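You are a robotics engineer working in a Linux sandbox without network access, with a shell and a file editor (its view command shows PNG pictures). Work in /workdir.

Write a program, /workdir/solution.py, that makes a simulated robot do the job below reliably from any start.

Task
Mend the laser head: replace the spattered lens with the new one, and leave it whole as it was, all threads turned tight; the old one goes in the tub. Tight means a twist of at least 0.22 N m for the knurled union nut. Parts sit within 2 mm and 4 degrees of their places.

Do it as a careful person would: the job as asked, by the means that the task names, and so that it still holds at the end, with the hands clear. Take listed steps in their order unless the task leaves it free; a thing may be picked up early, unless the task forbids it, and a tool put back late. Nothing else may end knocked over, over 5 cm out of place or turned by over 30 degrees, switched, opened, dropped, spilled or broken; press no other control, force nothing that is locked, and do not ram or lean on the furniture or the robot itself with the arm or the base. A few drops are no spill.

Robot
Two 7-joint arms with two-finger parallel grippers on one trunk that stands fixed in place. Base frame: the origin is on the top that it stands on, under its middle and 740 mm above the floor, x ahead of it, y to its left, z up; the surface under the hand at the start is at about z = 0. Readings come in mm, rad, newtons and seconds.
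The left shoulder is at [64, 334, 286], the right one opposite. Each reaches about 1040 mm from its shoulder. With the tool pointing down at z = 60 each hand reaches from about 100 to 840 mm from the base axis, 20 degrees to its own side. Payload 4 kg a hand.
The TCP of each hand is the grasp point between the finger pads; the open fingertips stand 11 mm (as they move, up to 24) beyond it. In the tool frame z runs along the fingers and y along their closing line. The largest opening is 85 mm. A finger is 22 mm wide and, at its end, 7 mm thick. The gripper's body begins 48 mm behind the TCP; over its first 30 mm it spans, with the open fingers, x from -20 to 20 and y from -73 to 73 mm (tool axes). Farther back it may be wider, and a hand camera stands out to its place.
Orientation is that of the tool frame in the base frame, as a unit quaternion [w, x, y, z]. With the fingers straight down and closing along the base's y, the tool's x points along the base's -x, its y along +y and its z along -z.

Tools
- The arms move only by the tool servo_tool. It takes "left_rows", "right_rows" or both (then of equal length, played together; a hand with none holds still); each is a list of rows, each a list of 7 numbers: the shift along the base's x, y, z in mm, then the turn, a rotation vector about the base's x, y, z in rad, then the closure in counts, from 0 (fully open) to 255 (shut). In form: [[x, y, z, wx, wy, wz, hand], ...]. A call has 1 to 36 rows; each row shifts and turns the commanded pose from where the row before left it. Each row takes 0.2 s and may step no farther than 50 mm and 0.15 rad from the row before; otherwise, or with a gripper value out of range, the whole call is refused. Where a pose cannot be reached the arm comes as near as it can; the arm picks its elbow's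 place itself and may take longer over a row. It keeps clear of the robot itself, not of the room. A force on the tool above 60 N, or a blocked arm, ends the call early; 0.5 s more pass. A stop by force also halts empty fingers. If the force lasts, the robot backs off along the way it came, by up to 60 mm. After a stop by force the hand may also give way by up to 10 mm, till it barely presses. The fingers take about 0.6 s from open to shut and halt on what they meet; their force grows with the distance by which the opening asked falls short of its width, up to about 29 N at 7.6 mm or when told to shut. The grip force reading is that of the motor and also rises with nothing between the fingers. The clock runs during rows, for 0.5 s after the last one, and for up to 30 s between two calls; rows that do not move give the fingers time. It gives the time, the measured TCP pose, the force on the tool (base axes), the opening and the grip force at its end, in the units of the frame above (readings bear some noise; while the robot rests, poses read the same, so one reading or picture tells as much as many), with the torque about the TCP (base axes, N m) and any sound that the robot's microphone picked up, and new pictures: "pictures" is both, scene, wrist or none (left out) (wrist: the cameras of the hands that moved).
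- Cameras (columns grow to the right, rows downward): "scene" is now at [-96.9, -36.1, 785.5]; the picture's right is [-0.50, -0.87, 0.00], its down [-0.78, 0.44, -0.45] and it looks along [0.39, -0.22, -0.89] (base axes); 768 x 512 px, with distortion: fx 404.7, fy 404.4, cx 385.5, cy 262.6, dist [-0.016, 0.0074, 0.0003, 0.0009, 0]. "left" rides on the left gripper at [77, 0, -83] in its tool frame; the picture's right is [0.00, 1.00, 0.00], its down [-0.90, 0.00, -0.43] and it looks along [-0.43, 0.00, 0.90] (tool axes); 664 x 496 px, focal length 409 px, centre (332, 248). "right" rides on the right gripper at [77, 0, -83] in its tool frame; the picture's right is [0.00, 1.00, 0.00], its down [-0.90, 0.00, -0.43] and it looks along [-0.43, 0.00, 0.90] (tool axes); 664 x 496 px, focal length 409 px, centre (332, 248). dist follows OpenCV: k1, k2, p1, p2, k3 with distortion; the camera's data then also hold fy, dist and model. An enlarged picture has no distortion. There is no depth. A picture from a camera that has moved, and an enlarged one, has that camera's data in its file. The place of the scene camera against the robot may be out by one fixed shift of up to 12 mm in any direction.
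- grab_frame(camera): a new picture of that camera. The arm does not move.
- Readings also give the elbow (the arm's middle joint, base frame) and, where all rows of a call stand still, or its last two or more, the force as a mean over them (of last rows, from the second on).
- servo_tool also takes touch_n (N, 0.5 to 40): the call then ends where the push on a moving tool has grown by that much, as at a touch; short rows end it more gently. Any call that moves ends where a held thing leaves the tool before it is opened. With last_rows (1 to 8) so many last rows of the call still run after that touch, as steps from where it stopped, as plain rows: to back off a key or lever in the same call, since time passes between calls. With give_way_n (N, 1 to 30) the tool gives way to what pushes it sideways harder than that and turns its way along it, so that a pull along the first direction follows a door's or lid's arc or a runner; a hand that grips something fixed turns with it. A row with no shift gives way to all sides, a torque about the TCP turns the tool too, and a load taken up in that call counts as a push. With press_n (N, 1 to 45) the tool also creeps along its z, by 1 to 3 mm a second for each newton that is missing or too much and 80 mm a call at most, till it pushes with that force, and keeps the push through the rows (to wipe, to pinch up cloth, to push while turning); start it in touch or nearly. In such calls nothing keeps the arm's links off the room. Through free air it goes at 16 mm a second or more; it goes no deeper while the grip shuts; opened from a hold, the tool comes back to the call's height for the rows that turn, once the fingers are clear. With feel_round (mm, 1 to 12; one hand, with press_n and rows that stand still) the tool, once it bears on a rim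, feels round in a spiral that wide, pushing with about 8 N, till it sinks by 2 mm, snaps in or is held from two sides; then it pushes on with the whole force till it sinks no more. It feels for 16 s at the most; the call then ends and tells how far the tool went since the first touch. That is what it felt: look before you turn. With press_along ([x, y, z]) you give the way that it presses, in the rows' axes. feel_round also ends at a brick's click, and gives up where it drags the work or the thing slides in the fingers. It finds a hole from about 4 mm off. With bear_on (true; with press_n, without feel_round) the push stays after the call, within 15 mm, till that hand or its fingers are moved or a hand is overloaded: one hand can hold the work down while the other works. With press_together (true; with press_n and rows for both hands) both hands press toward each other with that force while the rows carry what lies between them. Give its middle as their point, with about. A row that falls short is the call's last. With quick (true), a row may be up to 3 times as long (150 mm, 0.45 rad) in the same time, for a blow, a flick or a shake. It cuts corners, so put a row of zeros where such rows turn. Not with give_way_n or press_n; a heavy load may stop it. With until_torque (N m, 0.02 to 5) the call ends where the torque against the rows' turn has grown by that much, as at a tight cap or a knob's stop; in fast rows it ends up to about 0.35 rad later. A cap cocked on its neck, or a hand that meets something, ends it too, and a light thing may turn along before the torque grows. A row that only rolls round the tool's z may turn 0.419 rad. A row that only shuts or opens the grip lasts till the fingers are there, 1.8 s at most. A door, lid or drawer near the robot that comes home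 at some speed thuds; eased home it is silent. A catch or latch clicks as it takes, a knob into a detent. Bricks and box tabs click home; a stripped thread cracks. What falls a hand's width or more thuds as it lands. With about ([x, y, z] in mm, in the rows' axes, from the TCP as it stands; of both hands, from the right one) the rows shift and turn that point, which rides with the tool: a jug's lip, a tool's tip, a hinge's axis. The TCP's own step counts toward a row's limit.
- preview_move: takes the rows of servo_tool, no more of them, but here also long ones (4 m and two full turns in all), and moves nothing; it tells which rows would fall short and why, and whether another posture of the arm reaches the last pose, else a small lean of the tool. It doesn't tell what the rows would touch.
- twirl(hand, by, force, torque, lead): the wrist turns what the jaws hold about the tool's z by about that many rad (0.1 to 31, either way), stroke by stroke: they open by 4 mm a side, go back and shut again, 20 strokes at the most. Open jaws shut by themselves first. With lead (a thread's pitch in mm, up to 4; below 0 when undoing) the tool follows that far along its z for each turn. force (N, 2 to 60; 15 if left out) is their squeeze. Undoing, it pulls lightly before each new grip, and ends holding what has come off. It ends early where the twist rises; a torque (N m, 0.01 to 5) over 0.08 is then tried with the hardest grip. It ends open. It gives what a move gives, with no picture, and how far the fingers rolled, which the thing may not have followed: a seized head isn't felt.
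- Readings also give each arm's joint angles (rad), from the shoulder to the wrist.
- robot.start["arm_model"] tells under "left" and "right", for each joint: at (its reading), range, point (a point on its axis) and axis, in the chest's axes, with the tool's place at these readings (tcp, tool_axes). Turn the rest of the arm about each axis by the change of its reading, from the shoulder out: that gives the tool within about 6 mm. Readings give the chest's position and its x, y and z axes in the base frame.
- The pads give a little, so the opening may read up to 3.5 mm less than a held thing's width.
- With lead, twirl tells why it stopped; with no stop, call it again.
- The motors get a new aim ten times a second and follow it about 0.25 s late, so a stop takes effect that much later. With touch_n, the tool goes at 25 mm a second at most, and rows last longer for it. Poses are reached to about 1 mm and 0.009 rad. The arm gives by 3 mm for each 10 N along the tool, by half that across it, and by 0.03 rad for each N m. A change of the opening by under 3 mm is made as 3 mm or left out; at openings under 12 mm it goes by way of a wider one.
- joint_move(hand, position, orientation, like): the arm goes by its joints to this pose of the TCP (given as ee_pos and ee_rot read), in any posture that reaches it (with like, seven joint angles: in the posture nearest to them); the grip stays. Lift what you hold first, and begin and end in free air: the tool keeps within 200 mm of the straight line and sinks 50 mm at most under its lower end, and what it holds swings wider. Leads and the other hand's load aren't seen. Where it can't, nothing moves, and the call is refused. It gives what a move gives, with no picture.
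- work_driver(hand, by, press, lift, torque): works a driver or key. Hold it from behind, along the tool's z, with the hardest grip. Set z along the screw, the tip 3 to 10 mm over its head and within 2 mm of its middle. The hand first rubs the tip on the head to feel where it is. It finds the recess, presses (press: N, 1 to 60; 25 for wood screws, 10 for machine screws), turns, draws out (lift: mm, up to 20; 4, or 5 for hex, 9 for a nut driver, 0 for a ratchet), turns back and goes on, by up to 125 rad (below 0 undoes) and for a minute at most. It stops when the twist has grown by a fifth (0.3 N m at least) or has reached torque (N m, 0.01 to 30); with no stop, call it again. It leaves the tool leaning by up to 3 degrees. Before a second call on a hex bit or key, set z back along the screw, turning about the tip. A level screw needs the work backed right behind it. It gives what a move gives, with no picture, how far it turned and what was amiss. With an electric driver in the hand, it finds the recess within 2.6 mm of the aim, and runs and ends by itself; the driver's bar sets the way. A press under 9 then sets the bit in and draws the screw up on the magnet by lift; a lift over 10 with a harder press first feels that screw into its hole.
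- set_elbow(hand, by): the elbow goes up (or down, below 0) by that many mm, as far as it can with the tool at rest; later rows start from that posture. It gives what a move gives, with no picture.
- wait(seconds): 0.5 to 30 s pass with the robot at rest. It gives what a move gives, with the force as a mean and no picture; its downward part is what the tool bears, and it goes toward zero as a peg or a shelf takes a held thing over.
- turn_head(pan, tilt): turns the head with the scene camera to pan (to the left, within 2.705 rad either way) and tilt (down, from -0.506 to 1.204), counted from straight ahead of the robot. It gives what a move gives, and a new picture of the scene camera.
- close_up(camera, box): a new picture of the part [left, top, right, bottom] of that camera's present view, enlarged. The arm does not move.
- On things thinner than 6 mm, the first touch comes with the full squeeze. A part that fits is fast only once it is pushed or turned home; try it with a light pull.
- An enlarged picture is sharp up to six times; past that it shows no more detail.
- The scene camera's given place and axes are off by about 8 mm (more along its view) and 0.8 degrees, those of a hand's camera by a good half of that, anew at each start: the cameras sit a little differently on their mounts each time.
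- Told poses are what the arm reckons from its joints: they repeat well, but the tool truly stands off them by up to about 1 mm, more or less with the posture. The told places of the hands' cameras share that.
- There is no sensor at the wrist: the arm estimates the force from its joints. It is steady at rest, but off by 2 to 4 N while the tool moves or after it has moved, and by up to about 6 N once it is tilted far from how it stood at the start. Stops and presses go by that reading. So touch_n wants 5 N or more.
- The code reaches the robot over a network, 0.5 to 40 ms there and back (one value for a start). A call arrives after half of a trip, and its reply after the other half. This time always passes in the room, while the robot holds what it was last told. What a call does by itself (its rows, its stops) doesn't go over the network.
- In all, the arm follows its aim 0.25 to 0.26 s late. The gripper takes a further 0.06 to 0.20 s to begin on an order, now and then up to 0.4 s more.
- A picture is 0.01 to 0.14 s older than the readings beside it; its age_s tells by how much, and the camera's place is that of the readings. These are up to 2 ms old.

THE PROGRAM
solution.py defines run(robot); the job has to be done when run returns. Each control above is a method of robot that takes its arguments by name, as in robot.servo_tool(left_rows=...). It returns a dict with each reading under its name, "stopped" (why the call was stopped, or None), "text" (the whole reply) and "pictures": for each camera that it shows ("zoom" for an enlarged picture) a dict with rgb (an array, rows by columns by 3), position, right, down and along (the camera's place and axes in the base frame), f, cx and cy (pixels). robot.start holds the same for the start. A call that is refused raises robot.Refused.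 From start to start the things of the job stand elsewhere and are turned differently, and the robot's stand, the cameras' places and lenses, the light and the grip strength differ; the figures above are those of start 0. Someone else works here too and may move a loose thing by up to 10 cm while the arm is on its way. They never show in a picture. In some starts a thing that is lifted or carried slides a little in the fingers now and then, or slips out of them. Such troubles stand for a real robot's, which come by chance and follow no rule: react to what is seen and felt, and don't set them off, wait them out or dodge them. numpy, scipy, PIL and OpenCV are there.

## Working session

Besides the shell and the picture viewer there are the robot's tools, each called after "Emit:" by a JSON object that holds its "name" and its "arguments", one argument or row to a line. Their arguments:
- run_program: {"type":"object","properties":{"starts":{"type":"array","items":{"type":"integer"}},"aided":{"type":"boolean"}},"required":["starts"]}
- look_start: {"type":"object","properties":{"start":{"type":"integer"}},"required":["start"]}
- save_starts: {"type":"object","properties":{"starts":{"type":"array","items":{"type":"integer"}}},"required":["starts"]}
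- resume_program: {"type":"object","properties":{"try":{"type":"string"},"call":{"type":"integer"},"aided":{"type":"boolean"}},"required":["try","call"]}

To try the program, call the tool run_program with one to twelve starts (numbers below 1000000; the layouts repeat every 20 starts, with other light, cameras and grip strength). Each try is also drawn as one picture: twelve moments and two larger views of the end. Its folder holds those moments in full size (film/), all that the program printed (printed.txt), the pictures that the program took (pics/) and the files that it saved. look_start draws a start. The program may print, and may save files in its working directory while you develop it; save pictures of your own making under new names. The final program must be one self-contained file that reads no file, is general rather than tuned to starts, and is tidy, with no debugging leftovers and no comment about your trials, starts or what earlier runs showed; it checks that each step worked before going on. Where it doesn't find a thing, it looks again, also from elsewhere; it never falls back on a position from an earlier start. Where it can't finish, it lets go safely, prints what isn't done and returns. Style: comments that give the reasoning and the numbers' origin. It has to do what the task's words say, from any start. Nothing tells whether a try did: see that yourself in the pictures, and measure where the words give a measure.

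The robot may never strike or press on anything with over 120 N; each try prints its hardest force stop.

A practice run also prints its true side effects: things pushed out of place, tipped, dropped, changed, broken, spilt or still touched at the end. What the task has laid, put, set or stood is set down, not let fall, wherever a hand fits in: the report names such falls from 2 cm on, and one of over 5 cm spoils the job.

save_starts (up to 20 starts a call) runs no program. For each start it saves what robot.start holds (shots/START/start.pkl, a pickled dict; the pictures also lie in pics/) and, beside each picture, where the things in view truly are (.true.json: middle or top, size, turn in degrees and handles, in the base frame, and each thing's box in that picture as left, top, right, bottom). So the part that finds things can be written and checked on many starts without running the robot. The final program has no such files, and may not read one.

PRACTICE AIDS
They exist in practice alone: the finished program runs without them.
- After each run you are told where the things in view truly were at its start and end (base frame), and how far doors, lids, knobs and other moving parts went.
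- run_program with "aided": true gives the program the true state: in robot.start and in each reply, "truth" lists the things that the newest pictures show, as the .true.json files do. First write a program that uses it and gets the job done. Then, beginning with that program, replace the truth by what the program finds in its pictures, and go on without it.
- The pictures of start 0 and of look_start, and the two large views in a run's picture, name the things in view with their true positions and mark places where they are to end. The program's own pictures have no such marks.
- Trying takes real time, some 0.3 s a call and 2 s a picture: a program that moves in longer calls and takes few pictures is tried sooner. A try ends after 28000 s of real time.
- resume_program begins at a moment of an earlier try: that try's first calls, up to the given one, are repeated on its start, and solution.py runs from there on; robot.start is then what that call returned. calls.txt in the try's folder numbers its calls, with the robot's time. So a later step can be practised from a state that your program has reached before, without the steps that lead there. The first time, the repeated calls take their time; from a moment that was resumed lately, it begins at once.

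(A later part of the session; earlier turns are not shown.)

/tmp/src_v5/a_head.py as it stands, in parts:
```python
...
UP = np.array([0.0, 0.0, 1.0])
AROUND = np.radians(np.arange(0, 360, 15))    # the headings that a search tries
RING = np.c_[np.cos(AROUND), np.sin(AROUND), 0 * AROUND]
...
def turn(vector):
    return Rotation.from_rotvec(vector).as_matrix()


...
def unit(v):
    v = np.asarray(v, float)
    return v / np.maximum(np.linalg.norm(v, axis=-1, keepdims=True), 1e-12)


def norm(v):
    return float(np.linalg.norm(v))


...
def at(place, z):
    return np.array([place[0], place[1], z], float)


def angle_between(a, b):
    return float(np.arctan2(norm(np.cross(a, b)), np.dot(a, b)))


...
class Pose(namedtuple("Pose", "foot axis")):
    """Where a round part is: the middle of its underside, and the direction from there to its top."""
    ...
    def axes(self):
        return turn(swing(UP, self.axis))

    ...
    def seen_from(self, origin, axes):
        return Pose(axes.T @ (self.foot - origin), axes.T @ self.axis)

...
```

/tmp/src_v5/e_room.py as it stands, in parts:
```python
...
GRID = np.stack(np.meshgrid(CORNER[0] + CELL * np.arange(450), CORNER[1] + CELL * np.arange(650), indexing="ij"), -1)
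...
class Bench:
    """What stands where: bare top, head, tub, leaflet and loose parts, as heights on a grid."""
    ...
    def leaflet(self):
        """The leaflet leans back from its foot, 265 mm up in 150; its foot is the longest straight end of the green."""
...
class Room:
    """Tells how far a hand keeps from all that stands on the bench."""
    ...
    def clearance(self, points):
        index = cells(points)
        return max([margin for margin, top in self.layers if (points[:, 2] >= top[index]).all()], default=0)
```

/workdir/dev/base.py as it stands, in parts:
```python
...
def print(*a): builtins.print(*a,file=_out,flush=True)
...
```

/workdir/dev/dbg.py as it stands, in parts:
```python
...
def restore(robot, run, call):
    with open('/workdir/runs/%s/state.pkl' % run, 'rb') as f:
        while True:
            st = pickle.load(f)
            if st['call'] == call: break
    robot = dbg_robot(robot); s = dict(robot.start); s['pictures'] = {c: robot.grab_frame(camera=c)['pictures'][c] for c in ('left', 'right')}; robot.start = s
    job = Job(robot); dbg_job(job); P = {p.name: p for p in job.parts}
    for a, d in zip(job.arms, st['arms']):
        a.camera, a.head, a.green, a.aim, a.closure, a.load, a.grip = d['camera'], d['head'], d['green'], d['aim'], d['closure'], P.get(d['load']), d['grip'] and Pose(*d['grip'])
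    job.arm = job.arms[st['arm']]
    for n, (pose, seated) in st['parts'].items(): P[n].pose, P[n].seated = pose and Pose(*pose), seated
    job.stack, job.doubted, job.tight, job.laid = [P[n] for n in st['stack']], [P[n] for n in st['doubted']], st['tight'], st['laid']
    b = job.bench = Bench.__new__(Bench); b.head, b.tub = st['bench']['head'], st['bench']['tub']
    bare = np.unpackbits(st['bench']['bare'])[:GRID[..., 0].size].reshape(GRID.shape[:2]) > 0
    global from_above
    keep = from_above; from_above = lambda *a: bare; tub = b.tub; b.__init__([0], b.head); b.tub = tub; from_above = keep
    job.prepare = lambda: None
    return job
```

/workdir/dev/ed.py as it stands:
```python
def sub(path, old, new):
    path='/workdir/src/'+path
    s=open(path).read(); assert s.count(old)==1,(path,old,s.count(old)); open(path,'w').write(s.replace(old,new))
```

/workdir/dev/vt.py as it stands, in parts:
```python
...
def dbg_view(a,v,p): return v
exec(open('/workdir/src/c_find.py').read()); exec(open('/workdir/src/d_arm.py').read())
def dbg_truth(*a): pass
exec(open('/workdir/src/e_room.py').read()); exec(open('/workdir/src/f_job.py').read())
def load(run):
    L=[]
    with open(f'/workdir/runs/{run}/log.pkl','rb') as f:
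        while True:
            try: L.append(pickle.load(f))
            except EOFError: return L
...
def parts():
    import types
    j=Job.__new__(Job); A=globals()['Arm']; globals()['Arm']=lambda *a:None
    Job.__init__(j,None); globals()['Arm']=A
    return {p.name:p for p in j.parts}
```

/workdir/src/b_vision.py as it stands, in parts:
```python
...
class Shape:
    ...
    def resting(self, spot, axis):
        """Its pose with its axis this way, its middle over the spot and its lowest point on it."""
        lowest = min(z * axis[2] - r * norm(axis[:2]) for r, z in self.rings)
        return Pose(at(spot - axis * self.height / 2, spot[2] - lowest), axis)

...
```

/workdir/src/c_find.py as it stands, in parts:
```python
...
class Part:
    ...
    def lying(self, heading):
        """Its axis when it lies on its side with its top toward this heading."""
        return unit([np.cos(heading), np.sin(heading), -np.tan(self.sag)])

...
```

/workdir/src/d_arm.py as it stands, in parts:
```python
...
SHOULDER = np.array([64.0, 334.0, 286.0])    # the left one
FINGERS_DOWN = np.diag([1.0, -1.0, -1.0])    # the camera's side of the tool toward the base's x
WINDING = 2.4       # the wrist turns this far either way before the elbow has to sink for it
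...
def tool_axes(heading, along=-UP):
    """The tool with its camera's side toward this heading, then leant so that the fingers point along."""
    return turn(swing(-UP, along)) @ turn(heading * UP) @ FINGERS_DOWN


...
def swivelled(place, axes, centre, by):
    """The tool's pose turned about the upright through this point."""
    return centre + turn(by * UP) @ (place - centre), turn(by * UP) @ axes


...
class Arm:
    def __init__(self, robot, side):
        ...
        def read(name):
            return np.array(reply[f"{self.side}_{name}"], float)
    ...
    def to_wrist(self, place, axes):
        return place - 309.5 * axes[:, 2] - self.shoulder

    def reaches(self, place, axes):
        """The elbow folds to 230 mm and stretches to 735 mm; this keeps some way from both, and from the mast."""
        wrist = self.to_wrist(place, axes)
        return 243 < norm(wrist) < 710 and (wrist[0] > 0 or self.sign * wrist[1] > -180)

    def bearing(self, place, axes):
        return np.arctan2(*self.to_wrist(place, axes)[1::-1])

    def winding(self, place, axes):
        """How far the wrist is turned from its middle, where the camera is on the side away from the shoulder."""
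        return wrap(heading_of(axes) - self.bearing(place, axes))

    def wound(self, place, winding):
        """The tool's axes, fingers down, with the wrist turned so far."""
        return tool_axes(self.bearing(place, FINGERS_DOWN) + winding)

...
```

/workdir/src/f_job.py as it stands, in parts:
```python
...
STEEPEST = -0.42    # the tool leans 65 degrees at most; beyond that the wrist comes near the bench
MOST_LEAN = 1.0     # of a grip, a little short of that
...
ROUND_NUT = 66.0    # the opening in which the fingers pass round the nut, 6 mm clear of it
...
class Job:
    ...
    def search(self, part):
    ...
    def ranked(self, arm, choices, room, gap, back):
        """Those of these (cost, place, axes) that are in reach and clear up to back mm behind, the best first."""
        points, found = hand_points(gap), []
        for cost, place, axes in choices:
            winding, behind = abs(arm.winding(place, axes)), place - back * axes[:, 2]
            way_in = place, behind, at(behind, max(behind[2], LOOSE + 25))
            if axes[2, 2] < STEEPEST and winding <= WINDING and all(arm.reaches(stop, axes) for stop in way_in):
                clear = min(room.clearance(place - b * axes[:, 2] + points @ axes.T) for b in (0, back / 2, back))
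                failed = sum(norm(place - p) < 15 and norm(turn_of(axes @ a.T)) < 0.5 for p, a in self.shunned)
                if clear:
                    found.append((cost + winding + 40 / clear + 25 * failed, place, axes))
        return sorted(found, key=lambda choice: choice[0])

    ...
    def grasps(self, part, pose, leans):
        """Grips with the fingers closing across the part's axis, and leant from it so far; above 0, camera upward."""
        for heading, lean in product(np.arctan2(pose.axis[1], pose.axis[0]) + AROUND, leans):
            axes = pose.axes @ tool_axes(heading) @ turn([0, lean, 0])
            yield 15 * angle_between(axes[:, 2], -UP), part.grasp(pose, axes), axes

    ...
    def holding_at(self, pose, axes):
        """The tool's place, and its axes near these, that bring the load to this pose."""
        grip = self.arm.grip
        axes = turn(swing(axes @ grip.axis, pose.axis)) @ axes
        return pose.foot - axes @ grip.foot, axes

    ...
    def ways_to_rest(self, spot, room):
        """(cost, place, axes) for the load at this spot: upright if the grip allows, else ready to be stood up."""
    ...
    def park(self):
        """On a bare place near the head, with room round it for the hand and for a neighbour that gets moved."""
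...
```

```bash
cd /workdir && cat > /tmp/ik.py <<'EOF'
exec(open('/workdir/dev/vt.py').read())
import re,glob
def ik(sign,place,axes):
    S=SHOULDER*[1,sign,1]; w=place-309.5*axes[:,2]-S; d=norm(w)
    n=unit(np.cross(UP,w)); inner=np.arccos(np.clip((d*d+314.3**2-420.8**2)/(2*d*314.3),-1,1))
    f=turn(inner*n)@unit(w); z=axes[:,2]
    bend=angle_between(f,z); a=unit(np.cross(f,z))
    j5=np.arctan2(np.dot(np.cross(n,a),f),np.dot(n,a))
    u=np.cross(z,a)*-1
    j7=np.arctan2(np.dot(np.cross(u,axes[:,0]),-z),np.dot(u,axes[:,0]))
    return np.array([j5,bend,j7])
if __name__=='__main__':
  arm=Arm.__new__(Arm); arm.sign=1; arm.shoulder=SHOULDER
  print(ik(1,np.array([280.1,99.7,299.9]),arm.wound(np.array([280.,100,300]),1.0)),'true .14 1.27 -1.13')
  for run in sorted(glob.glob('runs/0[23]*/out.txt')):
    lines=open(run).read().split('\n'); last=None
    for l in lines:
        m=re.search(r'best (left|right) (\S+) \[(.*?)\] (\S+) \[(.*?)\]',l)
        if m:
            if last and last[0]>0.3: print(run[5:18],last[1],'max aside',last[2])
            sign=1 if m[1]=='left' else -1; arm.sign=sign; arm.shoulder=SHOULDER*[1,sign,1]
            p=np.array(m[3].split(),float); z=unit(np.array(m[5].split(),float)); w=float(m[4])
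            ax=tool_axes(0,z); ax=tool_axes(arm.bearing(p,ax)+w,z)
            last=[angle_between(z,-UP),f"{m[1][0]} {p.round()} z{z} w {w:5.2f} ik {ik(sign,p,ax)} up {ik(sign,at(p-50*z,120),ax)}",(0,0)]
        m=re.search(r'elbow (left|right) (\S+) \[(.*?)\]',l)
        if m and last and abs(float(m[2]))>abs(last[2][0]): last[2]=(round(float(m[2])),round(float(m[3].split()[2])))
EOF
python3 /tmp/ik.py | cut -c1-190 | awk '!s[$3$4$5]++' | head -90
```

```text
[ 0.    1.26 -2.14] true .14 1.27 -1.13
021_start13/o l [177.  -8. 126.] z[-0.15  0.55 -0.82] w -0.04 ik [0.02 1.47 3.11] up [0.02 1.52 3.11] max aside (0, 0)
021_start13/o l [177.  -7. 126.] z[-0.15  0.55 -0.82] w -0.04 ik [0.02 1.47 3.11] up [0.02 1.52 3.11] max aside (0, 0)
021_start14/o l [229.  92. 126.] z[-0.28  0.49 -0.83] w -0.05 ik [0.03 1.32 3.11] up [0.03 1.36 3.11] max aside (0, 0)
021_start14/o l [230.  92. 127.] z[-0.28  0.49 -0.83] w -0.05 ik [0.03 1.32 3.11] up [0.03 1.36 3.11] max aside (0, 0)
021_start17/o l [229.  42. 126.] z[-0.28  0.49 -0.83] w  0.01 ik [-0.    1.41 -3.13] up [-0.    1.46 -3.13] max aside (0, 0)
021_start17/o l [230.  44. 126.] z[-0.4   0.4  -0.83] w  0.17 ik [-0.1   1.39 -3.02] up [-0.09  1.44 -3.02] max aside (0, 0)
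021_start18/o l [281.  44. 126.] z[-0.4   0.4  -0.83] w  0.10 ik [-0.05  1.46 -3.06] up [-0.05  1.52 -3.07] max aside (0, 0)
021_start18/o l [279.  42. 126.] z[-0.28  0.49 -0.83] w -0.07 ik [0.04 1.47 3.09] up [0.04 1.52 3.09] max aside (0, 0)
021_start19/o l [279. -58. 126.] z[-0.28  0.49 -0.83] w  0.02 ik [-0.01  1.68 -3.12] up [-0.01  1.75 -3.12] max aside (0, 0)
021_start19/o l [279. -58. 127.] z[-0.28  0.49 -0.83] w  0.02 ik [-0.01  1.68 -3.12] up [-0.01  1.76 -3.12] max aside (0, 0)
021_start4/ou l [280.  44. 126.] z[-0.4   0.4  -0.83] w  0.10 ik [-0.06  1.46 -3.06] up [-0.05  1.51 -3.07] max aside (0, 0)
021_start4/ou l [156. 236.  31.] z[-0.16  0.36 -0.92] w -0.18 ik [0.16 0.44 3.13] up [0.08 0.86 3.04] max aside (0, 0)
021_start4/ou l [133. -53.  28.] z[ 0.48  0.3  -0.83] w -0.88 ik [0.52 1.03 2.64] up [0.44 1.26 2.54] max aside (0, 0)
021_start4/ou l [279.  43. 127.] z[-0.28  0.49 -0.83] w -0.08 ik [0.04 1.46 3.08] up [0.04 1.51 3.08] max aside (0, 0)
023_start0/ou l [271. -92. 126.] z[ 0.28 -0.49 -0.83] w  0.11 ik [ 2.81  0.19 -0.23] up [ 2.88  0.26 -0.15] max aside (0, 0)
023_start0/ou r [411.  -8.  26.] z[ 0.44 -0.68 -0.59] w -2.19 ik [-0.73  1.39  0.53] up [-0.68  1.58  0.64] max aside (0, 0)
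023_start0/ou r [142. -83.  49.] z[-0.36 -0.63 -0.69] w -0.12 ik [0.09 1.3  3.08] up [0.08 1.53 3.07] max aside (0, 0)
023_start0/ou l [ 118. -234.   26.] z[-0.18 -0.7  -0.69] w -0.55 ik [-2.51  0.7   0.11] up [-2.27  0.57  0.34] max aside (0, 0)
023_start0/ou l [ 118. -233.   34.] z[-0.11 -0.71 -0.69] w -0.37 ik [-2.68  0.69  0.11] up [-2.51  0.55  0.27] max aside (0, 0)
023_start0/ou l [ 120. -235.   38.] z[-0.25 -0.64 -0.73] w -0.68 ik [-2.17  0.58  0.35] up [-1.86  0.53  0.65] max aside (0, 0)
023_start0/ou l [ 119. -233.   33.] z[-0.26 -0.68 -0.68] w -0.75 ik [-2.28  0.69  0.17] up [-2.01  0.62  0.42] max aside (0, 0)
023_start0/ou l [ 120. -234.   34.] z[-0.22 -0.68 -0.7 ] w -0.64 ik [-2.36  0.65  0.19] up [-2.09  0.56  0.44] max aside (0, 0)
023_start0/ou l [412.  -5.  39.] z[-0.   -0.7  -0.71] w  1.91 ik [-1.72  0.73 -2.88] up [-1.41  0.76 -2.58] max aside (0, 0)
023_start0/ou r [420. -30.  38.] z[-0.01  0.73 -0.68] w  1.37 ik [ 1.63  0.8  -0.21] up [ 1.34  0.85 -0.49] max aside (0, 0)
023_start0/ou r [412. -31.  39.] z[-0.01  0.68 -0.73] w  1.31 ik [ 1.61  0.72 -0.29] up [ 1.29  0.78 -0.6 ] max aside (0, 0)
023_start0/ou r [410. -32.  41.] z[-0.    0.7  -0.71] w  1.34 ik [ 1.65  0.75 -0.21] up [ 1.34  0.79 -0.51] max aside (0, 0)
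023_start0/ou r [412. -30.  39.] z[-0.    0.68 -0.74] w  1.31 ik [ 1.64  0.71 -0.26] up [ 1.31  0.76 -0.58] max aside (0, 0)
023_start0/ou r [407. -32.  40.] z[-0.2   0.7  -0.69] w  1.28 ik [ 1.25  0.87 -0.74] up [ 1.04  0.99 -0.96] max aside (0, 0)
023_start0/ou r [412. -32.  39.] z[-0.    0.69 -0.73] w  1.32 ik [ 1.64  0.73 -0.24] up [ 1.32  0.78 -0.56] max aside (0, 0)
023_start0/ou r [420. -32.  40.] z[ 0.01  0.7  -0.71] w  1.32 ik [ 1.64  0.75 -0.24] up [ 1.34  0.79 -0.54] max aside (0, 0)
023_start0/ou r [412. -32.  41.] z[-0.01  0.7  -0.71] w  1.34 ik [ 1.62  0.76 -0.25] up [ 1.32  0.8  -0.54] max aside (0, 0)
023_start0/ou r [413. -32.  40.] z[-0.    0.7  -0.71] w  1.34 ik [ 1.65  0.75 -0.22] up [ 1.34  0.8  -0.52] max aside (0, 0)
023_start0/ou r [ 409. -157.   39.] z[ 0.33  0.6  -0.73] w  1.08 ik [2.21 0.86 0.22] up [ 1.79  0.72 -0.18] max aside (0, 0)
023_start0/ou r [ 410. -159.   40.] z[ 0.18  0.7  -0.69] w  1.10 ik [ 1.74  0.82 -0.28] up [ 1.36  0.83 -0.65] max aside (0, 0)
023_start0/ou r [415. -32.  41.] z[-0.    0.7  -0.71] w  1.34 ik [ 1.64  0.75 -0.23] up [ 1.33  0.8  -0.53] max aside (0, 0)
023_start0/ou r [416. -31.  41.] z[-0.    0.7  -0.71] w  1.33 ik [ 1.63  0.75 -0.24] up [ 1.33  0.8  -0.54] max aside (0, 0)
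023_start0/ou l [400. -33.  40.] z[ 0.17  0.71 -0.69] w -0.32 ik [0.48 1.63 2.96] up [0.48 1.85 2.88] max aside (0, 0)
023_start0/ou l [406. -10.  28.] z[ 0.35 -0.62 -0.7 ] w -0.47 ik [-2.71  0.92 -0.07] up [-2.53  0.7   0.1 ] max aside (0, 0)
023_start3/ou l [282.  94. 126.] z[-0.4   0.4  -0.83] w  0.03 ik [-0.02  1.38 -3.12] up [-0.02  1.43 -3.12] max aside (0, 0)
023_start3/ou l [282.  94. 133.] z[-0.4   0.4  -0.83] w  0.03 ik [-0.02  1.4  -3.12] up [-0.02  1.43 -3.12] max aside (0, 0)
023_start6/ou r [110.  74.  33.] z[ 0.01 -0.3  -0.95] w  0.09 ik [-0.04  0.98 -3.08] up [-0.04  1.21 -3.07] max aside (0, 0)
023_start6/ou l [315. 350.  24.] z[-0.    0.82 -0.57] w  2.33 ik [0.82 0.95 0.02] up [ 0.63  1.19 -0.21] max aside (0, 0)
023_start6/ou l [320. 373.  49.] z[-0.36 -0.63 -0.69] w  0.48 ik [-0.38  1.15 -2.96] up [-0.33  1.37 -2.89] max aside (0, 0)
023_start6/ou l [185. 251.  38.] z[-0.43  0.45 -0.79] w -0.09 ik [0.08 0.82 3.12] up [0.06 1.14 3.1 ] max aside (0, 0)
023_start6/ou l [191. 247.  37.] z[-0.45  0.36 -0.81] w -0.03 ik [0.03 0.79 3.14] up [0.02 1.11 3.13] max aside (0, 0)
023_start6/ou l [314. 350.  47.] z[ 0.    0.71 -0.71] w  2.26 ik [ 0.84  0.83 -0.06] up [ 0.63  1.05 -0.29] max aside (0, 0)
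023_start6/ou l [317. 373.  37.] z[ 0.   -0.71 -0.71] w  0.78 ik [-0.69  0.9  -3.  ] up [-0.53  1.15 -2.83] max aside (0, 0)
023_start6/ou l [308. 372.  27.] z[ 0.39 -0.65 -0.66] w -2.14 ik [-1.21  0.76 -0.3 ] up [-0.81  0.96  0.14] max aside (0, 0)
023_start6/ou l [229.  43. 126.] z[-0.28  0.49 -0.83] w  0.01 ik [-0.    1.41 -3.13] up [-0.    1.45 -3.13] max aside (0, 0)
023_start9/ou l [282.  44. 126.] z[-0.4   0.4  -0.83] w  0.10 ik [-0.05  1.46 -3.06] up [-0.05  1.52 -3.07] max aside (0, 0)
024_start3/ou l [281.  94. 126.] z[-0.4   0.4  -0.83] w  0.03 ik [-0.02  1.38 -3.12] up [-0.02  1.43 -3.12] max aside (61, 700)
024_start3/ou l [282.  94. 127.] z[-0.4   0.4  -0.83] w  0.03 ik [-0.02  1.39 -3.12] up [-0.02  1.43 -3.12] max aside (139, 565)
025_start3/ou r [ 374. -219.   24.] z[-0.02  0.82 -0.58] w  2.01 ik [1.15 0.95 0.03] up [ 0.9   1.11 -0.26] max aside (-247, 414)
025_start3/ou r [ 297. -238.   50.] z[-0.36  0.62 -0.69] w -0.77 ik [0.68 0.93 3.  ] up [0.54 1.15 2.85] max aside (0, 0)
025_start3/ou l [131. -88.  25.] z[ 0.69  0.42 -0.59] w  2.38 ik [ 0.6   1.45 -0.43] up [ 0.56  1.66 -0.53] max aside (0, 0)
025_start3/ou l [130. -88.  25.] z[ 0.71  0.42 -0.57] w  2.38 ik [ 0.61  1.47 -0.42] up [ 0.58  1.68 -0.53] max aside (0, 0)
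025_start3/ou l [147. -96.  49.] z[-0.36  0.63 -0.69] w  0.22 ik [-0.16  1.78 -2.95] up [-0.17  2.03 -2.92] max aside (0, 0)
025_start3/ou l [305. -12.  46.] z[-0.25  0.34 -0.91] w -0.58 ik [-0.01  1.22  2.56] up [-0.01  1.43  2.56] max aside (0, 0)
025_start3/ou l [150. -12.  49.] z[-0.35 -0.62 -0.7 ] w -1.42 ik [-1.89  0.84 -0.25] up [-1.48  0.8   0.15] max aside (220, 543)
027_start3/ou l [261. -59.  42.] z[-0.38  0.1  -0.92] w  0.67 ik [-0.28  1.07 -2.65] up [-0.25  1.27 -2.61] max aside (0, 0)
027_start3/ou l [274. -79.  33.] z[-0.4   0.38 -0.83] w  0.22 ik [-0.14  1.51 -2.97] up [-0.13  1.75 -2.95] max aside (0, 0)
030_start3/ou l [146. -95.  50.] z[-0.36  0.63 -0.69] w  0.22 ik [-0.16  1.77 -2.96] up [-0.17  2.02 -2.92] max aside (75, 433)
030_start3/ou l [133. -95.  24.] z[ 0.74  0.36 -0.57] w  2.31 ik [ 0.66  1.42 -0.44] up [ 0.62  1.62 -0.55] max aside (62, 469)
030_start3/ou l [146. -95.  49.] z[-0.35  0.63 -0.69] w  0.22 ik [-0.15  1.77 -2.95] up [-0.16  2.02 -2.92] max aside (0, 0)
031_start3/ou l [205. 258.  31.] z[-0.5   0.27 -0.83] w -0.00 ik [-0.    0.76  3.14] up [-0.    1.11  3.14] max aside (0, 0)
031_start3/ou l [291. 434.  29.] z[ 0.42 -0.71 -0.57] w -2.32 ik [-0.86  0.93 -0.06] up [-0.65  1.17  0.18] max aside (169, 486)
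031_start3/ou l [302. 395.  29.] z[-0.    0.82 -0.57] w  2.25 ik [0.98 0.88 0.15] up [ 0.72  1.1  -0.15] max aside (-195, 472)
031_start3/ou l [302. 426.  28.] z[ 0.   -0.57 -0.82] w  0.72 ik [-0.57  0.78 -2.94] up [-0.42  1.07 -2.78] max aside (0, 0)
031_start3/ou l [305. 426.  28.] z[-0.15 -0.54 -0.83] w  0.57 ik [-0.41  0.86 -2.93] up [-0.32  1.15 -2.82] max aside (76, 589)
033_start1001 l [209.  90.  32.] z[ 0.32  0.   -0.95] w  0.60 ik [ 1.56  0.32 -0.99] up [ 0.68  0.53 -1.88] max aside (-76, 647)
033_start1001 l [402.  88.  25.] z[ 0.02 -0.81 -0.59] w -1.56 ik [-1.62  0.94 -0.07] up [-1.32  0.98  0.25] max aside (254, 406)
033_start1001 l [136.  56.  49.] z[ 0.    0.72 -0.7 ] w -0.14 ik [0.1  1.35 3.07] up [0.1  1.57 3.05] max aside (0, 0)
033_start1001 l [279.  41. 127.] z[-0.28  0.49 -0.83] w -0.07 ik [0.04 1.47 3.09] up [0.04 1.52 3.09] max aside (0, 0)
033_start1003 l [281.  94. 127.] z[-0.4   0.4  -0.83] w  0.03 ik [-0.02  1.38 -3.12] up [-0.02  1.43 -3.12] max aside (0, 0)
033_start1004 l [156. 237.  29.] z[-0.13  0.4  -0.91] w -0.22 ik [0.21 0.46 3.14] up [0.11 0.88 3.03] max aside (103, 654)
033_start1004 l [164. 240.  34.] z[-0.38  0.18 -0.91] w -0.08 ik [-0.14  0.49  2.92] up [-0.08  0.9   2.99] max aside (88, 633)
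033_start1004 l [396. 141.  28.] z[-0.01  0.57 -0.82] w -0.74 ik [0.44 1.09 2.71] up [0.38 1.33 2.63] max aside (115, 538)
035_start3/ou l [204. 258.  32.] z[-0.47  0.26 -0.84] w -0.00 ik [ 0.    0.73 -3.14] up [ 0.    1.07 -3.14] max aside (0, 0)
035_start3/ou l [307. 433.  34.] z[-0.   -0.55 -0.84] w  0.74 ik [-0.55  0.78 -2.9 ] up [-0.41  1.06 -2.74] max aside (0, 0)
035_start3/ou l [296. 423.  47.] z[ 0.3  -0.4  -0.86] w  1.10 ik [-1.17  0.54  3.08] up [-0.72  0.76 -2.76] max aside (0, 0)
035_start3/ou l [292. 429.  34.] z[ 0.32 -0.43 -0.85] w  1.16 ik [-1.19  0.55  3.1 ] up [-0.71  0.8  -2.68] max aside (0, 0)
035_start3/ou l [294. 429.  24.] z[ 0.42 -0.73 -0.54] w -2.32 ik [-0.86  0.95 -0.07] up [-0.66  1.19  0.18] max aside (213, 441)
035_start3/ou l [305. 425.  29.] z[-0.14 -0.52 -0.84] w  0.59 ik [-0.42  0.83 -2.92] up [-0.32  1.12 -2.8 ] max aside (86, 590)
035_start3/ou l [291. 434.  28.] z[ 0.43 -0.72 -0.54] w -2.34 ik [-0.85  0.96 -0.07] up [-0.65  1.19  0.16] max aside (280, 344)
036_start3/ou l [133. -89.  28.] z[ 0.59  0.33 -0.74] w -0.85 ik [0.57 1.22 2.66] up [0.51 1.44 2.56] max aside (0, 0)
038_start3/ou l [302. 407.  28.] z[-0.    0.68 -0.74] w -1.05 ik [ 1.18  0.69 -2.97] up [0.76 0.92 2.87] max aside (-110, 571)
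038_start3/ou l [154. -76.  49.] z[-0.73 -0.43 -0.54] w -1.90 ik [-1.13  1.09  0.23] up [-0.98  1.21  0.4 ] max aside (64, 537)
038_start3/ou l [251. 370.  29.] z[ 0.24 -0.62 -0.74] w  0.82 ik [-1.01  0.62  2.9 ] up [-0.6   0.93 -2.94] max aside (128, 571)
```

```bash
cd /workdir && cat > /tmp/e_f.py <<'EOF'
exec(open('/workdir/dev/ed.py').read())
sub('d_arm.py', '''    def wound(self, place, winding):
''', '''    def elbow_stays_up(self, place, axes):
        """A leant tool winds the last joint further; near its end the elbow swings out, as far as the leaflet."""
        wrist = self.to_wrist(place, axes)
        across, far = unit(np.cross(UP, wrist)), norm(wrist)
        forearm = turn(np.arccos((far ** 2 + FOREARM ** 2 - UPPER_ARM ** 2) / (2 * far * FOREARM)) * across) @ wrist
        hinge = unit(np.cross(forearm, axes[:, 2]))
        bent_back = np.dot(hinge, across) < -0.5
        return angle_between(hinge if bent_back else -hinge, axes[:, 1]) < WINDING + 0.2

    def wound(self, place, winding):
''')
sub('d_arm.py', '''FINGERS_DOWN = ''', '''UPPER_ARM, FOREARM, HAND = 420.8, 314.3, 309.5    # from the arm's model
FINGERS_DOWN = ''')
sub('d_arm.py', "place - 309.5 * axes", "place - HAND * axes")
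sub('f_job.py', '''            if axes[2, 2] < STEEPEST and winding <= WINDING and all(arm.reaches(stop, axes) for stop in way_in):
''', '''            if axes[2, 2] < STEEPEST and winding <= WINDING and all(
                    arm.reaches(stop, axes) and arm.elbow_stays_up(stop, axes) for stop in way_in):
''')
EOF
python3 /tmp/e_f.py; cat > /tmp/t_lean2.py <<'EOF'
exec(open('/workdir/dev/vt.py').read())
P=parts()
def mk(sign):
    a=Arm.__new__(Arm); a.side='left'; a.sign=sign; a.shoulder=SHOULDER*[1,sign,1]; return a
arms=[mk(1),mk(-1)]
job=Job.__new__(Job); job.arm=arms[0]; job.shunned=[]; job.old=P['spattered lens']
room=Room(np.zeros(GRID.shape[:2],np.float32))
S=[np.array([x,y,0.]) for x,y in ((140,-84),(135,94),(302,416),(330,220),(376,-210),(400,0),(200,240))]
for name in ('new lens','nozzle','union nut'):
    part=P[name]; gap=max(part.width+12,2*part.shape.radius+8); side=np.pi/2+part.sag
    k1=[*np.arange(-part.lean,-0.1,0.2),*np.arange(MOST_LEAN,0.1,-0.2)]
    k2=[e*side+l for e in (-1,1) for l in (-0.6,-0.3,0,0.3,MOST_LEAN)]
    print(name)
    for spot in S:
        row=[]
        for arm in arms:
            job.arm=arm
            s=''
            for h in AROUND[::2]:
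                pose=part.shape.resting(spot,part.lying(h))
                a=job.ranked(arm,list(job.grasps(part,pose,k1)),room,gap,part.depth)
                b=job.ranked(arm,list(job.grasps(part,pose,k2)),room,gap,part.depth)
                s+='1' if a else '2' if b else '-'
            d=bool(job.ranked(arm,list(job.grasps(part,part.shape.resting(spot,-UP),k2)),room,gap,part.depth))
            ups=[]
            for l in (-part.lean,0.6,MOST_LEAN):
                pose=part.shape.resting(spot,UP); _,place,axes=next(job.grasps(part,pose,[l]))
                arm.load=part; arm.grip=pose.seen_from(place,axes)
                ups.append(sum(c<35 for c,*_ in job.ranked(arm,list(job.ways_to_rest(spot,room)),room,part.width+12,45.0)))
            row.append(f'{s} down {int(d)} ups {ups}')
        print('  ',spot[:2],' | '.join(row))
# the nut's leant grip is unchanged
nut=P['union nut']; arm=arms[0]
for x in (175,225,275):
  for y in (-100,0,100):
    head=np.array([x,y,0.]); out=[]
    for by in (0.8,-1.0):
        ch=[(c,*g) for c,*g in job.grasps(nut,Pose(at(head,96),UP),[-0.6,0.6]) if job.ranked(arm,[(c,*swivelled(*g,head,by))],room,ROUND_NUT,nut.depth)]
        r=job.ranked(arm,ch,room,ROUND_NUT,nut.depth); out.append((len(r),[(round(arm.winding(*q[1:]),2),round(float(q[2][2,0]),2)) for q in r[:2]]))
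    print(x,y,out)
EOF
python3 /tmp/t_lean2.py | sed 's/np.float64//g'
```

```text
new lens
   [140. -84.] 111222222111 down 1 ups [np.int64(6), np.int64(1), np.int64(0)] | 111122222221 down 1 ups [np.int64(5), 0, np.int64(0)]
   [135.  94.] 112222222111 down 1 ups [np.int64(5), 0, np.int64(0)] | 111122222211 down 1 ups [np.int64(6), np.int64(2), np.int64(0)]
   [302. 416.] 111112222111 down 1 ups [np.int64(8), 0, np.int64(0)] | 222222211112 down 1 ups [np.int64(2), np.int64(4), np.int64(3)]
   [330. 220.] 111122221111 down 1 ups [np.int64(8), 0, np.int64(0)] | 222221111111 down 1 ups [np.int64(5), np.int64(7), np.int64(3)]
   [ 376. -210.] 211111112222 down 1 ups [np.int64(4), np.int64(7), np.int64(4)] | 111111222111 down 1 ups [np.int64(9), 0, np.int64(0)]
   [400.   0.] 111122111111 down 1 ups [np.int64(10), np.int64(6), np.int64(0)] | 111111122111 down 1 ups [np.int64(10), np.int64(6), np.int64(0)]
   [200. 240.] 111222221111 down 1 ups [np.int64(6), 0, np.int64(0)] | 122222222111 down 1 ups [np.int64(3), np.int64(5), np.int64(2)]
nozzle
   [140. -84.] 111222222111 down 1 ups [np.int64(6), np.int64(2), np.int64(0)] | 111122222221 down 1 ups [np.int64(5), 0, np.int64(0)]
   [135.  94.] 112222222111 down 1 ups [np.int64(5), 0, np.int64(0)] | 111122222211 down 1 ups [np.int64(6), np.int64(2), np.int64(0)]
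   [302. 416.] 111112222111 down 1 ups [np.int64(8), 0, np.int64(0)] | 222222-11112 down 1 ups [np.int64(2), np.int64(4), np.int64(3)]
   [330. 220.] 111122221111 down 1 ups [np.int64(8), 0, np.int64(0)] | 222221111111 down 1 ups [np.int64(4), np.int64(7), np.int64(4)]
   [ 376. -210.] 211111112222 down 1 ups [np.int64(6), np.int64(7), np.int64(4)] | 111111222111 down 1 ups [np.int64(9), 0, np.int64(0)]
   [400.   0.] 111122111122 down 1 ups [np.int64(8), np.int64(8), np.int64(2)] | 122111122111 down 1 ups [np.int64(8), np.int64(8), np.int64(2)]
   [200. 240.] 111222221111 down 1 ups [np.int64(7), 0, np.int64(0)] | 122222222111 down 1 ups [np.int64(3), np.int64(5), np.int64(2)]
union nut
   [140. -84.] 111222221111 down 1 ups [np.int64(6), np.int64(1), np.int64(0)] | 111112222211 down 1 ups [np.int64(5), 0, np.int64(0)]
   [135.  94.] 111222221111 down 1 ups [np.int64(5), 0, np.int64(0)] | 111112222211 down 1 ups [np.int64(6), np.int64(2), np.int64(0)]
   [302. 416.] 111111222111 down 1 ups [np.int64(8), 0, np.int64(0)] | 222222111111 down 1 ups [np.int64(2), np.int64(4), np.int64(3)]
   [330. 220.] 111112211111 down 1 ups [np.int64(8), 0, np.int64(0)] | 122211111111 down 1 ups [np.int64(5), np.int64(7), np.int64(3)]
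   [ 376. -210.] 111111111222 down 1 ups [np.int64(6), np.int64(7), np.int64(5)] | 111111221111 down 1 ups [np.int64(9), 0, np.int64(0)]
   [400.   0.] 111111111111 down 1 ups [np.int64(8), np.int64(6), np.int64(0)] | 111111111111 down 1 ups [np.int64(8), np.int64(6), np.int64(0)]
   [200. 240.] 111222211111 down 1 ups [np.int64(7), 0, np.int64(0)] | 112222211111 down 1 ups [np.int64(3), np.int64(5), np.int64(2)]
175 -100 [(18, [((0.01), -0.56), ((-0.18), -0.56)]), (16, [((0.02), 0.56), ((0.19), -0.56)])]
175 0 [(12, [((-0.04), -0.56), ((0.13), -0.56)]), (10, [((0.13), -0.56), ((0.31), -0.56)])]
175 100 [(9, [((0.05), -0.56), ((-0.11), -0.56)]), (8, [((0.05), -0.56), ((0.2), -0.56)])]
225 -100 [(19, [((-0.07), -0.56), ((0.12), -0.56)]), (17, [((-0.07), -0.56), ((0.12), -0.56)])]
225 0 [(14, [((0.05), -0.56), ((-0.13), -0.56)]), (13, [((0.05), -0.56), ((-0.13), -0.56)])]
225 100 [(11, [((-0.05), -0.56), ((0.11), -0.56)]), (10, [((-0.05), -0.56), ((0.11), -0.56)])]
275 -100 [(27, [((0.05), -0.56), ((0.11), 0.56)]), (27, [((0.05), -0.56), ((0.11), 0.56)])]
275 0 [(24, [((-0.03), -0.56), ((0.15), -0.56)]), (25, [((-0.03), -0.56), ((0.15), -0.56)])]
275 100 [(14, [((0.03), -0.56), ((-0.13), -0.56)]), (14, [((0.03), -0.56), ((-0.13), -0.56)])]
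```

```bash
cd /workdir && python3 - <<'EOF'
exec(open('/workdir/dev/vt.py').read())
L=load('038_start3')
print([t for t in L[0]['truth'] if 'leaflet' in t['name']])
print([t for t in L[61]['truth'] if 'leaflet' in t['name']])
EOF
ls runs/038_start3/film; tail -22 runs/038_start3/calls.txt
```

```text
[{'name': 'laser head leaflet', 'centre': [486.0, 160.0, 133.0], 'size': [420.0, 193.0, 265.0], 'yaw': -86.0, 'tilt': 0, 'foot_top_z': [0.0, 265.0]}]
[{'name': 'laser head leaflet', 'centre': [502.0, 165.0, 133.0], 'size': [420.0, 193.0, 265.0], 'yaw': -90.0, 'tilt': 0, 'foot_top_z': [0.0, 265.0]}]
00_315s.png
01_335s.png
02_374s.png
03_398s.png
04_419s.png
05_465s.png
06_491s.png
07_547s.png
08_576s.png
09_607s.png
10_679s.png
11_680s.png
414 636.5 s servo_tool
415 640.0 s servo_tool
416 641.1 s servo_tool
417 642.5 s servo_tool
418 642.6 s close_up
419 646.5 s set_elbow
420 646.6 s preview_move
421 654.4 s servo_tool
422 656.8 s servo_tool
423 656.8 s grab_frame
424 659.8 s servo_tool
425 662.2 s servo_tool
426 662.2 s close_up
427 663.0 s servo_tool
428 665.6 s servo_tool
429 666.7 s servo_tool
430 668.2 s servo_tool
431 668.2 s close_up
432 670.4 s set_elbow
433 670.5 s preview_move
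434 678.9 s servo_tool
435 679.6 s servo_tool
```

View /workdir/runs/038_start3/film.png

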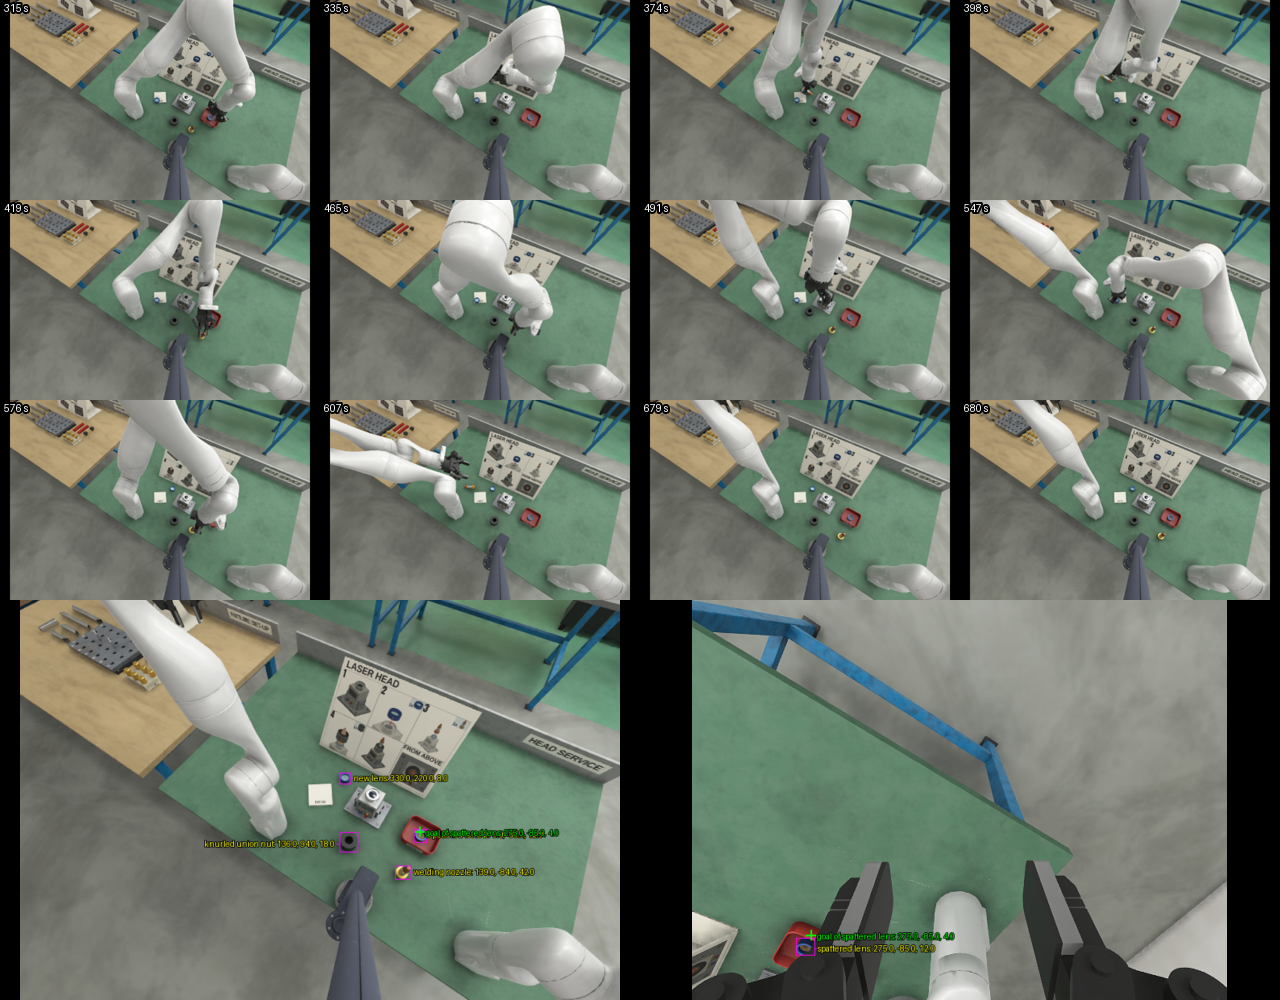

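```bash
cd /workdir && cat > /tmp/e_g.py <<'EOF'
exec(open('/workdir/dev/ed.py').read())
s=open('/workdir/src/d_arm.py').read()
a=s.index('    def elbow_stays_up('); b=s.index('    def wound(self')
s=s[:a]+'''    def elbow_points(self, place, axes):
        """Where the elbow's underside may be. It stays up, unless a leant tool winds the last joint near its end."""
        wrist = self.to_wrist(place, axes)
        across, far = unit(np.cross(UP, wrist)), norm(wrist)
        rise = np.arccos((far ** 2 + UPPER_ARM ** 2 - FOREARM ** 2) / (2 * far * UPPER_ARM))
        elbow = UPPER_ARM * turn(-rise * across) @ unit(wrist)
        hinge = unit(np.cross(wrist - elbow, axes[:, 2]))
        last_joint = angle_between(hinge if np.dot(hinge, across) < -0.5 else -hinge, axes[:, 1])
        swings = np.linspace(0, 1.7, 6) * np.sign(self.winding(place, axes)) if last_joint > WINDING + 0.2 else [0]
        return np.vstack([self.shoulder + turn(by * unit(wrist)) @ elbow + 55 * RING - 40 * UP for by in swings])

'''+s[b:]
open('/workdir/src/d_arm.py','w').write(s)
sub('f_job.py', '''            if axes[2, 2] < STEEPEST and winding <= WINDING and all(
                    arm.reaches(stop, axes) and arm.elbow_stays_up(stop, axes) for stop in way_in):
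                clear = min(room.clearance(place - b * axes[:, 2] + points @ axes.T) for b in (0, back / 2, back))
''', '''            if axes[2, 2] < STEEPEST and winding <= WINDING and all(arm.reaches(stop, axes) for stop in way_in):
                clear = min(room.clearance(place - b * axes[:, 2] + points @ axes.T) for b in (0, back / 2, back))
                clear = clear and min(clear, room.clearance(arm.elbow_points(behind, axes)))
''')
EOF
python3 /tmp/e_g.py; cat > /tmp/t_lean3.py <<'EOF'
exec(open('/workdir/dev/vt.py').read())
import time
def state(run,call=None):
    with open('/workdir/runs/%s/state.pkl'%run,'rb') as f:
        sts=[]
        while True:
            try: sts.append(pickle.load(f))
            except EOFError: break
    return sts
def mk(sign):
    a=Arm.__new__(Arm); a.side='left'; a.sign=sign; a.shoulder=SHOULDER*[1,sign,1]; a.load=None; return a
def bench_of(st):
    global from_above
    b=Bench.__new__(Bench); bare=np.unpackbits(st['bench']['bare'])[:GRID[...,0].size].reshape(GRID.shape[:2])>0
    keep=from_above; from_above=lambda *a:bare; b.__init__([0],st['bench']['head']); from_above=keep; b.tub=st['bench']['tub']; return b
if __name__=='__main__':
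  for run in sys.argv[1:]:
    st=state(run)[-1]; P=parts(); job=Job.__new__(Job); job.arms=[mk(1),mk(-1)]; job.shunned=[]; job.old=P['spattered lens']; job.parts=list(P.values()); job.bench=bench_of(st); job.arm=job.arms[0]
    room=job.room(); print(run,job.bench.head)
    if run=='024_start3':
        a=job.arms[0]; z=unit([-.75,-.43,-.51]); p=np.array([156.,-75,52]); ax=tool_axes(a.bearing(p,tool_axes(0,z))-1.91,z)
        print(' 038 case',room.clearance(a.elbow_points(p-45*z,ax)),(a.elbow_points(p-45*z,ax)[::24]).round())
    got=[]; job.set_down=lambda f:got.extend(f); job.park()
    print('  spots',[(round(c),*s[:2].astype(int).tolist()) for c,s in got])
    for name in ('new lens','nozzle','union nut'):
        part=P[name]; out=[]
        for arm in job.arms:
            job.arm=arm; row=[]
            for l in (-part.lean,0.6,MOST_LEAN):
                pose=part.shape.resting(np.zeros(3),UP); _,place,axes=next(job.grasps(part,pose,[l]))
                arm.load=part; arm.grip=pose.seen_from(place,axes)
                ch=[(0,*job.holding_at(part.shape.resting(s,UP),tool_axes(h))) for c,s in got for h in AROUND[::2]]
                row.append(len(job.ranked(arm,ch,room,part.width+12,45.0)))
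            out.append(row); arm.load=None
        print('   ',name,out)
EOF
ls runs/*/state.pkl | sed 's|runs/||;s|/state.pkl||' | tr '\n' ' '; python3 /tmp/t_lean3.py 024_start3 021_start13 021_start14 021_start19 023_start0 023_start6 023_start9 033_start1001
```

```text
024_start0 024_start3 033_start1001 033_start1003 033_start1004 024_start3 [275.29 100.36   0.  ]
 038 case 0 [[397. 134. 491.]
 [451. 212. 475.]
 [495. 284. 428.]
 [525. 340. 356.]
 [537. 376. 267.]
 [530. 386. 172.]]
  spots [(-15, 136, 94), (-14, 140, 34), (-14, 144, -26), (-13, 140, -86), (-10, 330, 220), (-10, 302, 416)]
    new lens [[15, 7, 2], [11, 14, 3]]
    nozzle [[11, 8, 2], [7, 18, 7]]
    union nut [[6, 6, 1], [2, 15, 3]]Traceback (most recent call last):
  File "/tmp/t_lean3.py", line 18, in <module>
    st=state(run)[-1]; P=parts(); job=Job.__new__(Job); job.arms=[mk(1),mk(-1)]; job.shunned=[]; job.old=P['spattered lens']; job.parts=list(P.values()); job.bench=bench_of(st); job.arm=job.arms[0]
       ~~~~~^^^^^
  File "/tmp/t_lean3.py", line 4, in state
    with open('/workdir/runs/%s/state.pkl'%run,'rb') as f:
         ~~~~^^^^^^^^^^^^^^^^^^^^^^^^^^^^^^^^^^^^^^^
FileNotFoundError: [Errno 2] No such file or directory: '/workdir/runs/021_start13/state.pkl'
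```

```bash
cd /workdir && python3 /tmp/t_lean3.py 024_start0 033_start1001 033_start1003 033_start1004; python3 - <<'EOF'
import json,glob,pickle
for d in sorted(glob.glob('/workdir/shots/*'),key=lambda d:int(d.split('/')[-1])):
    T={}
    for f in glob.glob(d+'/pics/*.true.json'):
        j=json.load(open(f)); j=j if isinstance(j,list) else j.get('things',j.get('truth'))
        for t in j: T[t['name']]=t
    print(d.split('/')[-1],{k:(T[k].get('centre',T[k].get('top'))[:2],T[k].get('yaw')) for k in ('knurled union nut','laser head leaflet','new lens') if k in T})
EOF
```

```text
024_start0 [275.13 -99.93   0.  ]
  spots [(-15, 136, -94), (-15, 414, -148), (-15, 412, -20), (-14, 148, 10), (-14, 378, 36), (-14, 410, -208)]
    new lens [[26, 32, 9], [34, 29, 10]]
    nozzle [[19, 34, 13], [25, 32, 11]]
    union nut [[15, 33, 9], [23, 30, 10]]
033_start1001 [274.93  49.36   0.  ]
  spots [(-15, 136, 68), (-15, 412, -24), (-15, 142, -44), (-14, 406, 36), (-14, 412, -84), (-13, 368, 184)]
    new lens [[19, 26, 4], [21, 32, 10]]
    nozzle [[13, 31, 6], [18, 34, 13]]
    union nut [[7, 28, 4], [12, 33, 7]]
033_start1003 [274.65 100.08   0.  ]
  spots [(-15, 136, 94), (-14, 140, 34), (-13, 142, -28), (-12, 138, -88), (-10, 302, 414), (-10, 322, 228)]
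    new lens [[15, 7, 2], [11, 14, 3]]
    nozzle [[11, 8, 2], [8, 18, 6]]
    union nut [[6, 7, 2], [2, 15, 3]]
033_start1004 [273.91  50.06   0.  ]
  spots [(-15, 134, 70), (-15, 308, 204), (-14, 142, -54), (-14, 392, 172), (-14, 142, 10), (-14, 364, 226)]
    new lens [[24, 14, 8], [22, 21, 3]]
    nozzle [[21, 18, 8], [15, 23, 3]]
    union nut [[14, 15, 8], [8, 22, 3]]
0 {'knurled union nut': ([275.0, -100.0], -90.0), 'laser head leaflet': ([618.0, -176.0], -92.0), 'new lens': ([458.0, -84.0], 133.0)}
1 {'knurled union nut': ([275.0, 50.0], -90.0), 'laser head leaflet': ([574.0, 91.0], -76.0), 'new lens': ([216.0, 90.0], -174.0)}
2 {'knurled union nut': ([275.0, 50.0], -90.0), 'laser head leaflet': ([608.0, 76.0], -109.0), 'new lens': ([196.0, 92.0], 169.0)}
3 {'knurled union nut': ([275.0, 100.0], -90.0), 'laser head leaflet': ([486.0, 160.0], -86.0), 'new lens': ([198.0, 261.0], -21.0)}
4 {'knurled union nut': ([275.0, 50.0], -90.0), 'laser head leaflet': ([557.0, 70.0], -106.0), 'new lens': ([157.0, 242.0], -123.0)}
5 {'knurled union nut': ([275.0, 50.0], -90.0), 'laser head leaflet': ([619.0, 43.0], -79.0), 'new lens': ([373.0, 184.0], 127.0)}
6 {'knurled union nut': ([225.0, 50.0], -90.0), 'laser head leaflet': ([442.0, 131.0], -105.0), 'new lens': ([132.0, 145.0], -140.0)}
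7 {'knurled union nut': ([225.0, 100.0], -90.0), 'laser head leaflet': ([428.0, 220.0], -95.0), 'new lens': ([88.0, 59.0], 79.0)}
8 {'knurled union nut': ([175.0, 0.0], -90.0), 'laser head leaflet': ([421.0, 114.0], -79.0), 'new lens': ([84.0, 176.0], 100.0)}
9 {'knurled union nut': ([275.0, 50.0], -90.0), 'laser head leaflet': ([478.0, 21.0], -92.0), 'new lens': ([285.0, -34.0], 55.0)}
10 {'knurled union nut': ([275.0, 50.0], -90.0), 'laser head leaflet': ([498.0, -56.0], -77.0), 'new lens': ([136.0, 88.0], -116.0)}
11 {'knurled union nut': ([275.0, 0.0], -90.0), 'laser head leaflet': ([579.0, 47.0], -79.0), 'new lens': ([160.0, -103.0], -92.0)}
12 {'knurled union nut': ([225.0, 50.0], -90.0), 'laser head leaflet': ([421.0, 113.0], -97.0), 'new lens': ([191.0, -19.0], -151.0)}
13 {'knurled union nut': ([175.0, 0.0], -90.0), 'laser head leaflet': ([461.0, 53.0], -105.0), 'new lens': ([268.0, -9.0], 81.0)}
14 {'knurled union nut': ([225.0, 100.0], -90.0), 'laser head leaflet': ([502.0, 85.0], -98.0), 'new lens': ([68.0, 97.0], 42.0)}
15 {'knurled union nut': ([275.0, -50.0], -90.0), 'laser head leaflet': ([636.0, -75.0], -87.0), 'new lens': ([164.0, 67.0], -172.0)}
16 {'knurled union nut': ([275.0, -50.0], -90.0), 'laser head leaflet': ([636.0, -69.0], -83.0), 'new lens': ([256.0, 160.0], -133.0)}
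17 {'knurled union nut': ([225.0, 50.0], -90.0), 'laser head leaflet': ([573.0, -83.0], -100.0), 'new lens': ([325.0, 207.0], -29.0)}
18 {'knurled union nut': ([275.0, 50.0], -90.0), 'laser head leaflet': ([491.0, 15.0], -100.0), 'new lens': ([113.0, 3.0], -157.0)}
19 {'knurled union nut': ([275.0, -50.0], -90.0), 'laser head leaflet': ([514.0, -101.0], -97.0), 'new lens': ([395.0, 160.0], -74.0)}
```

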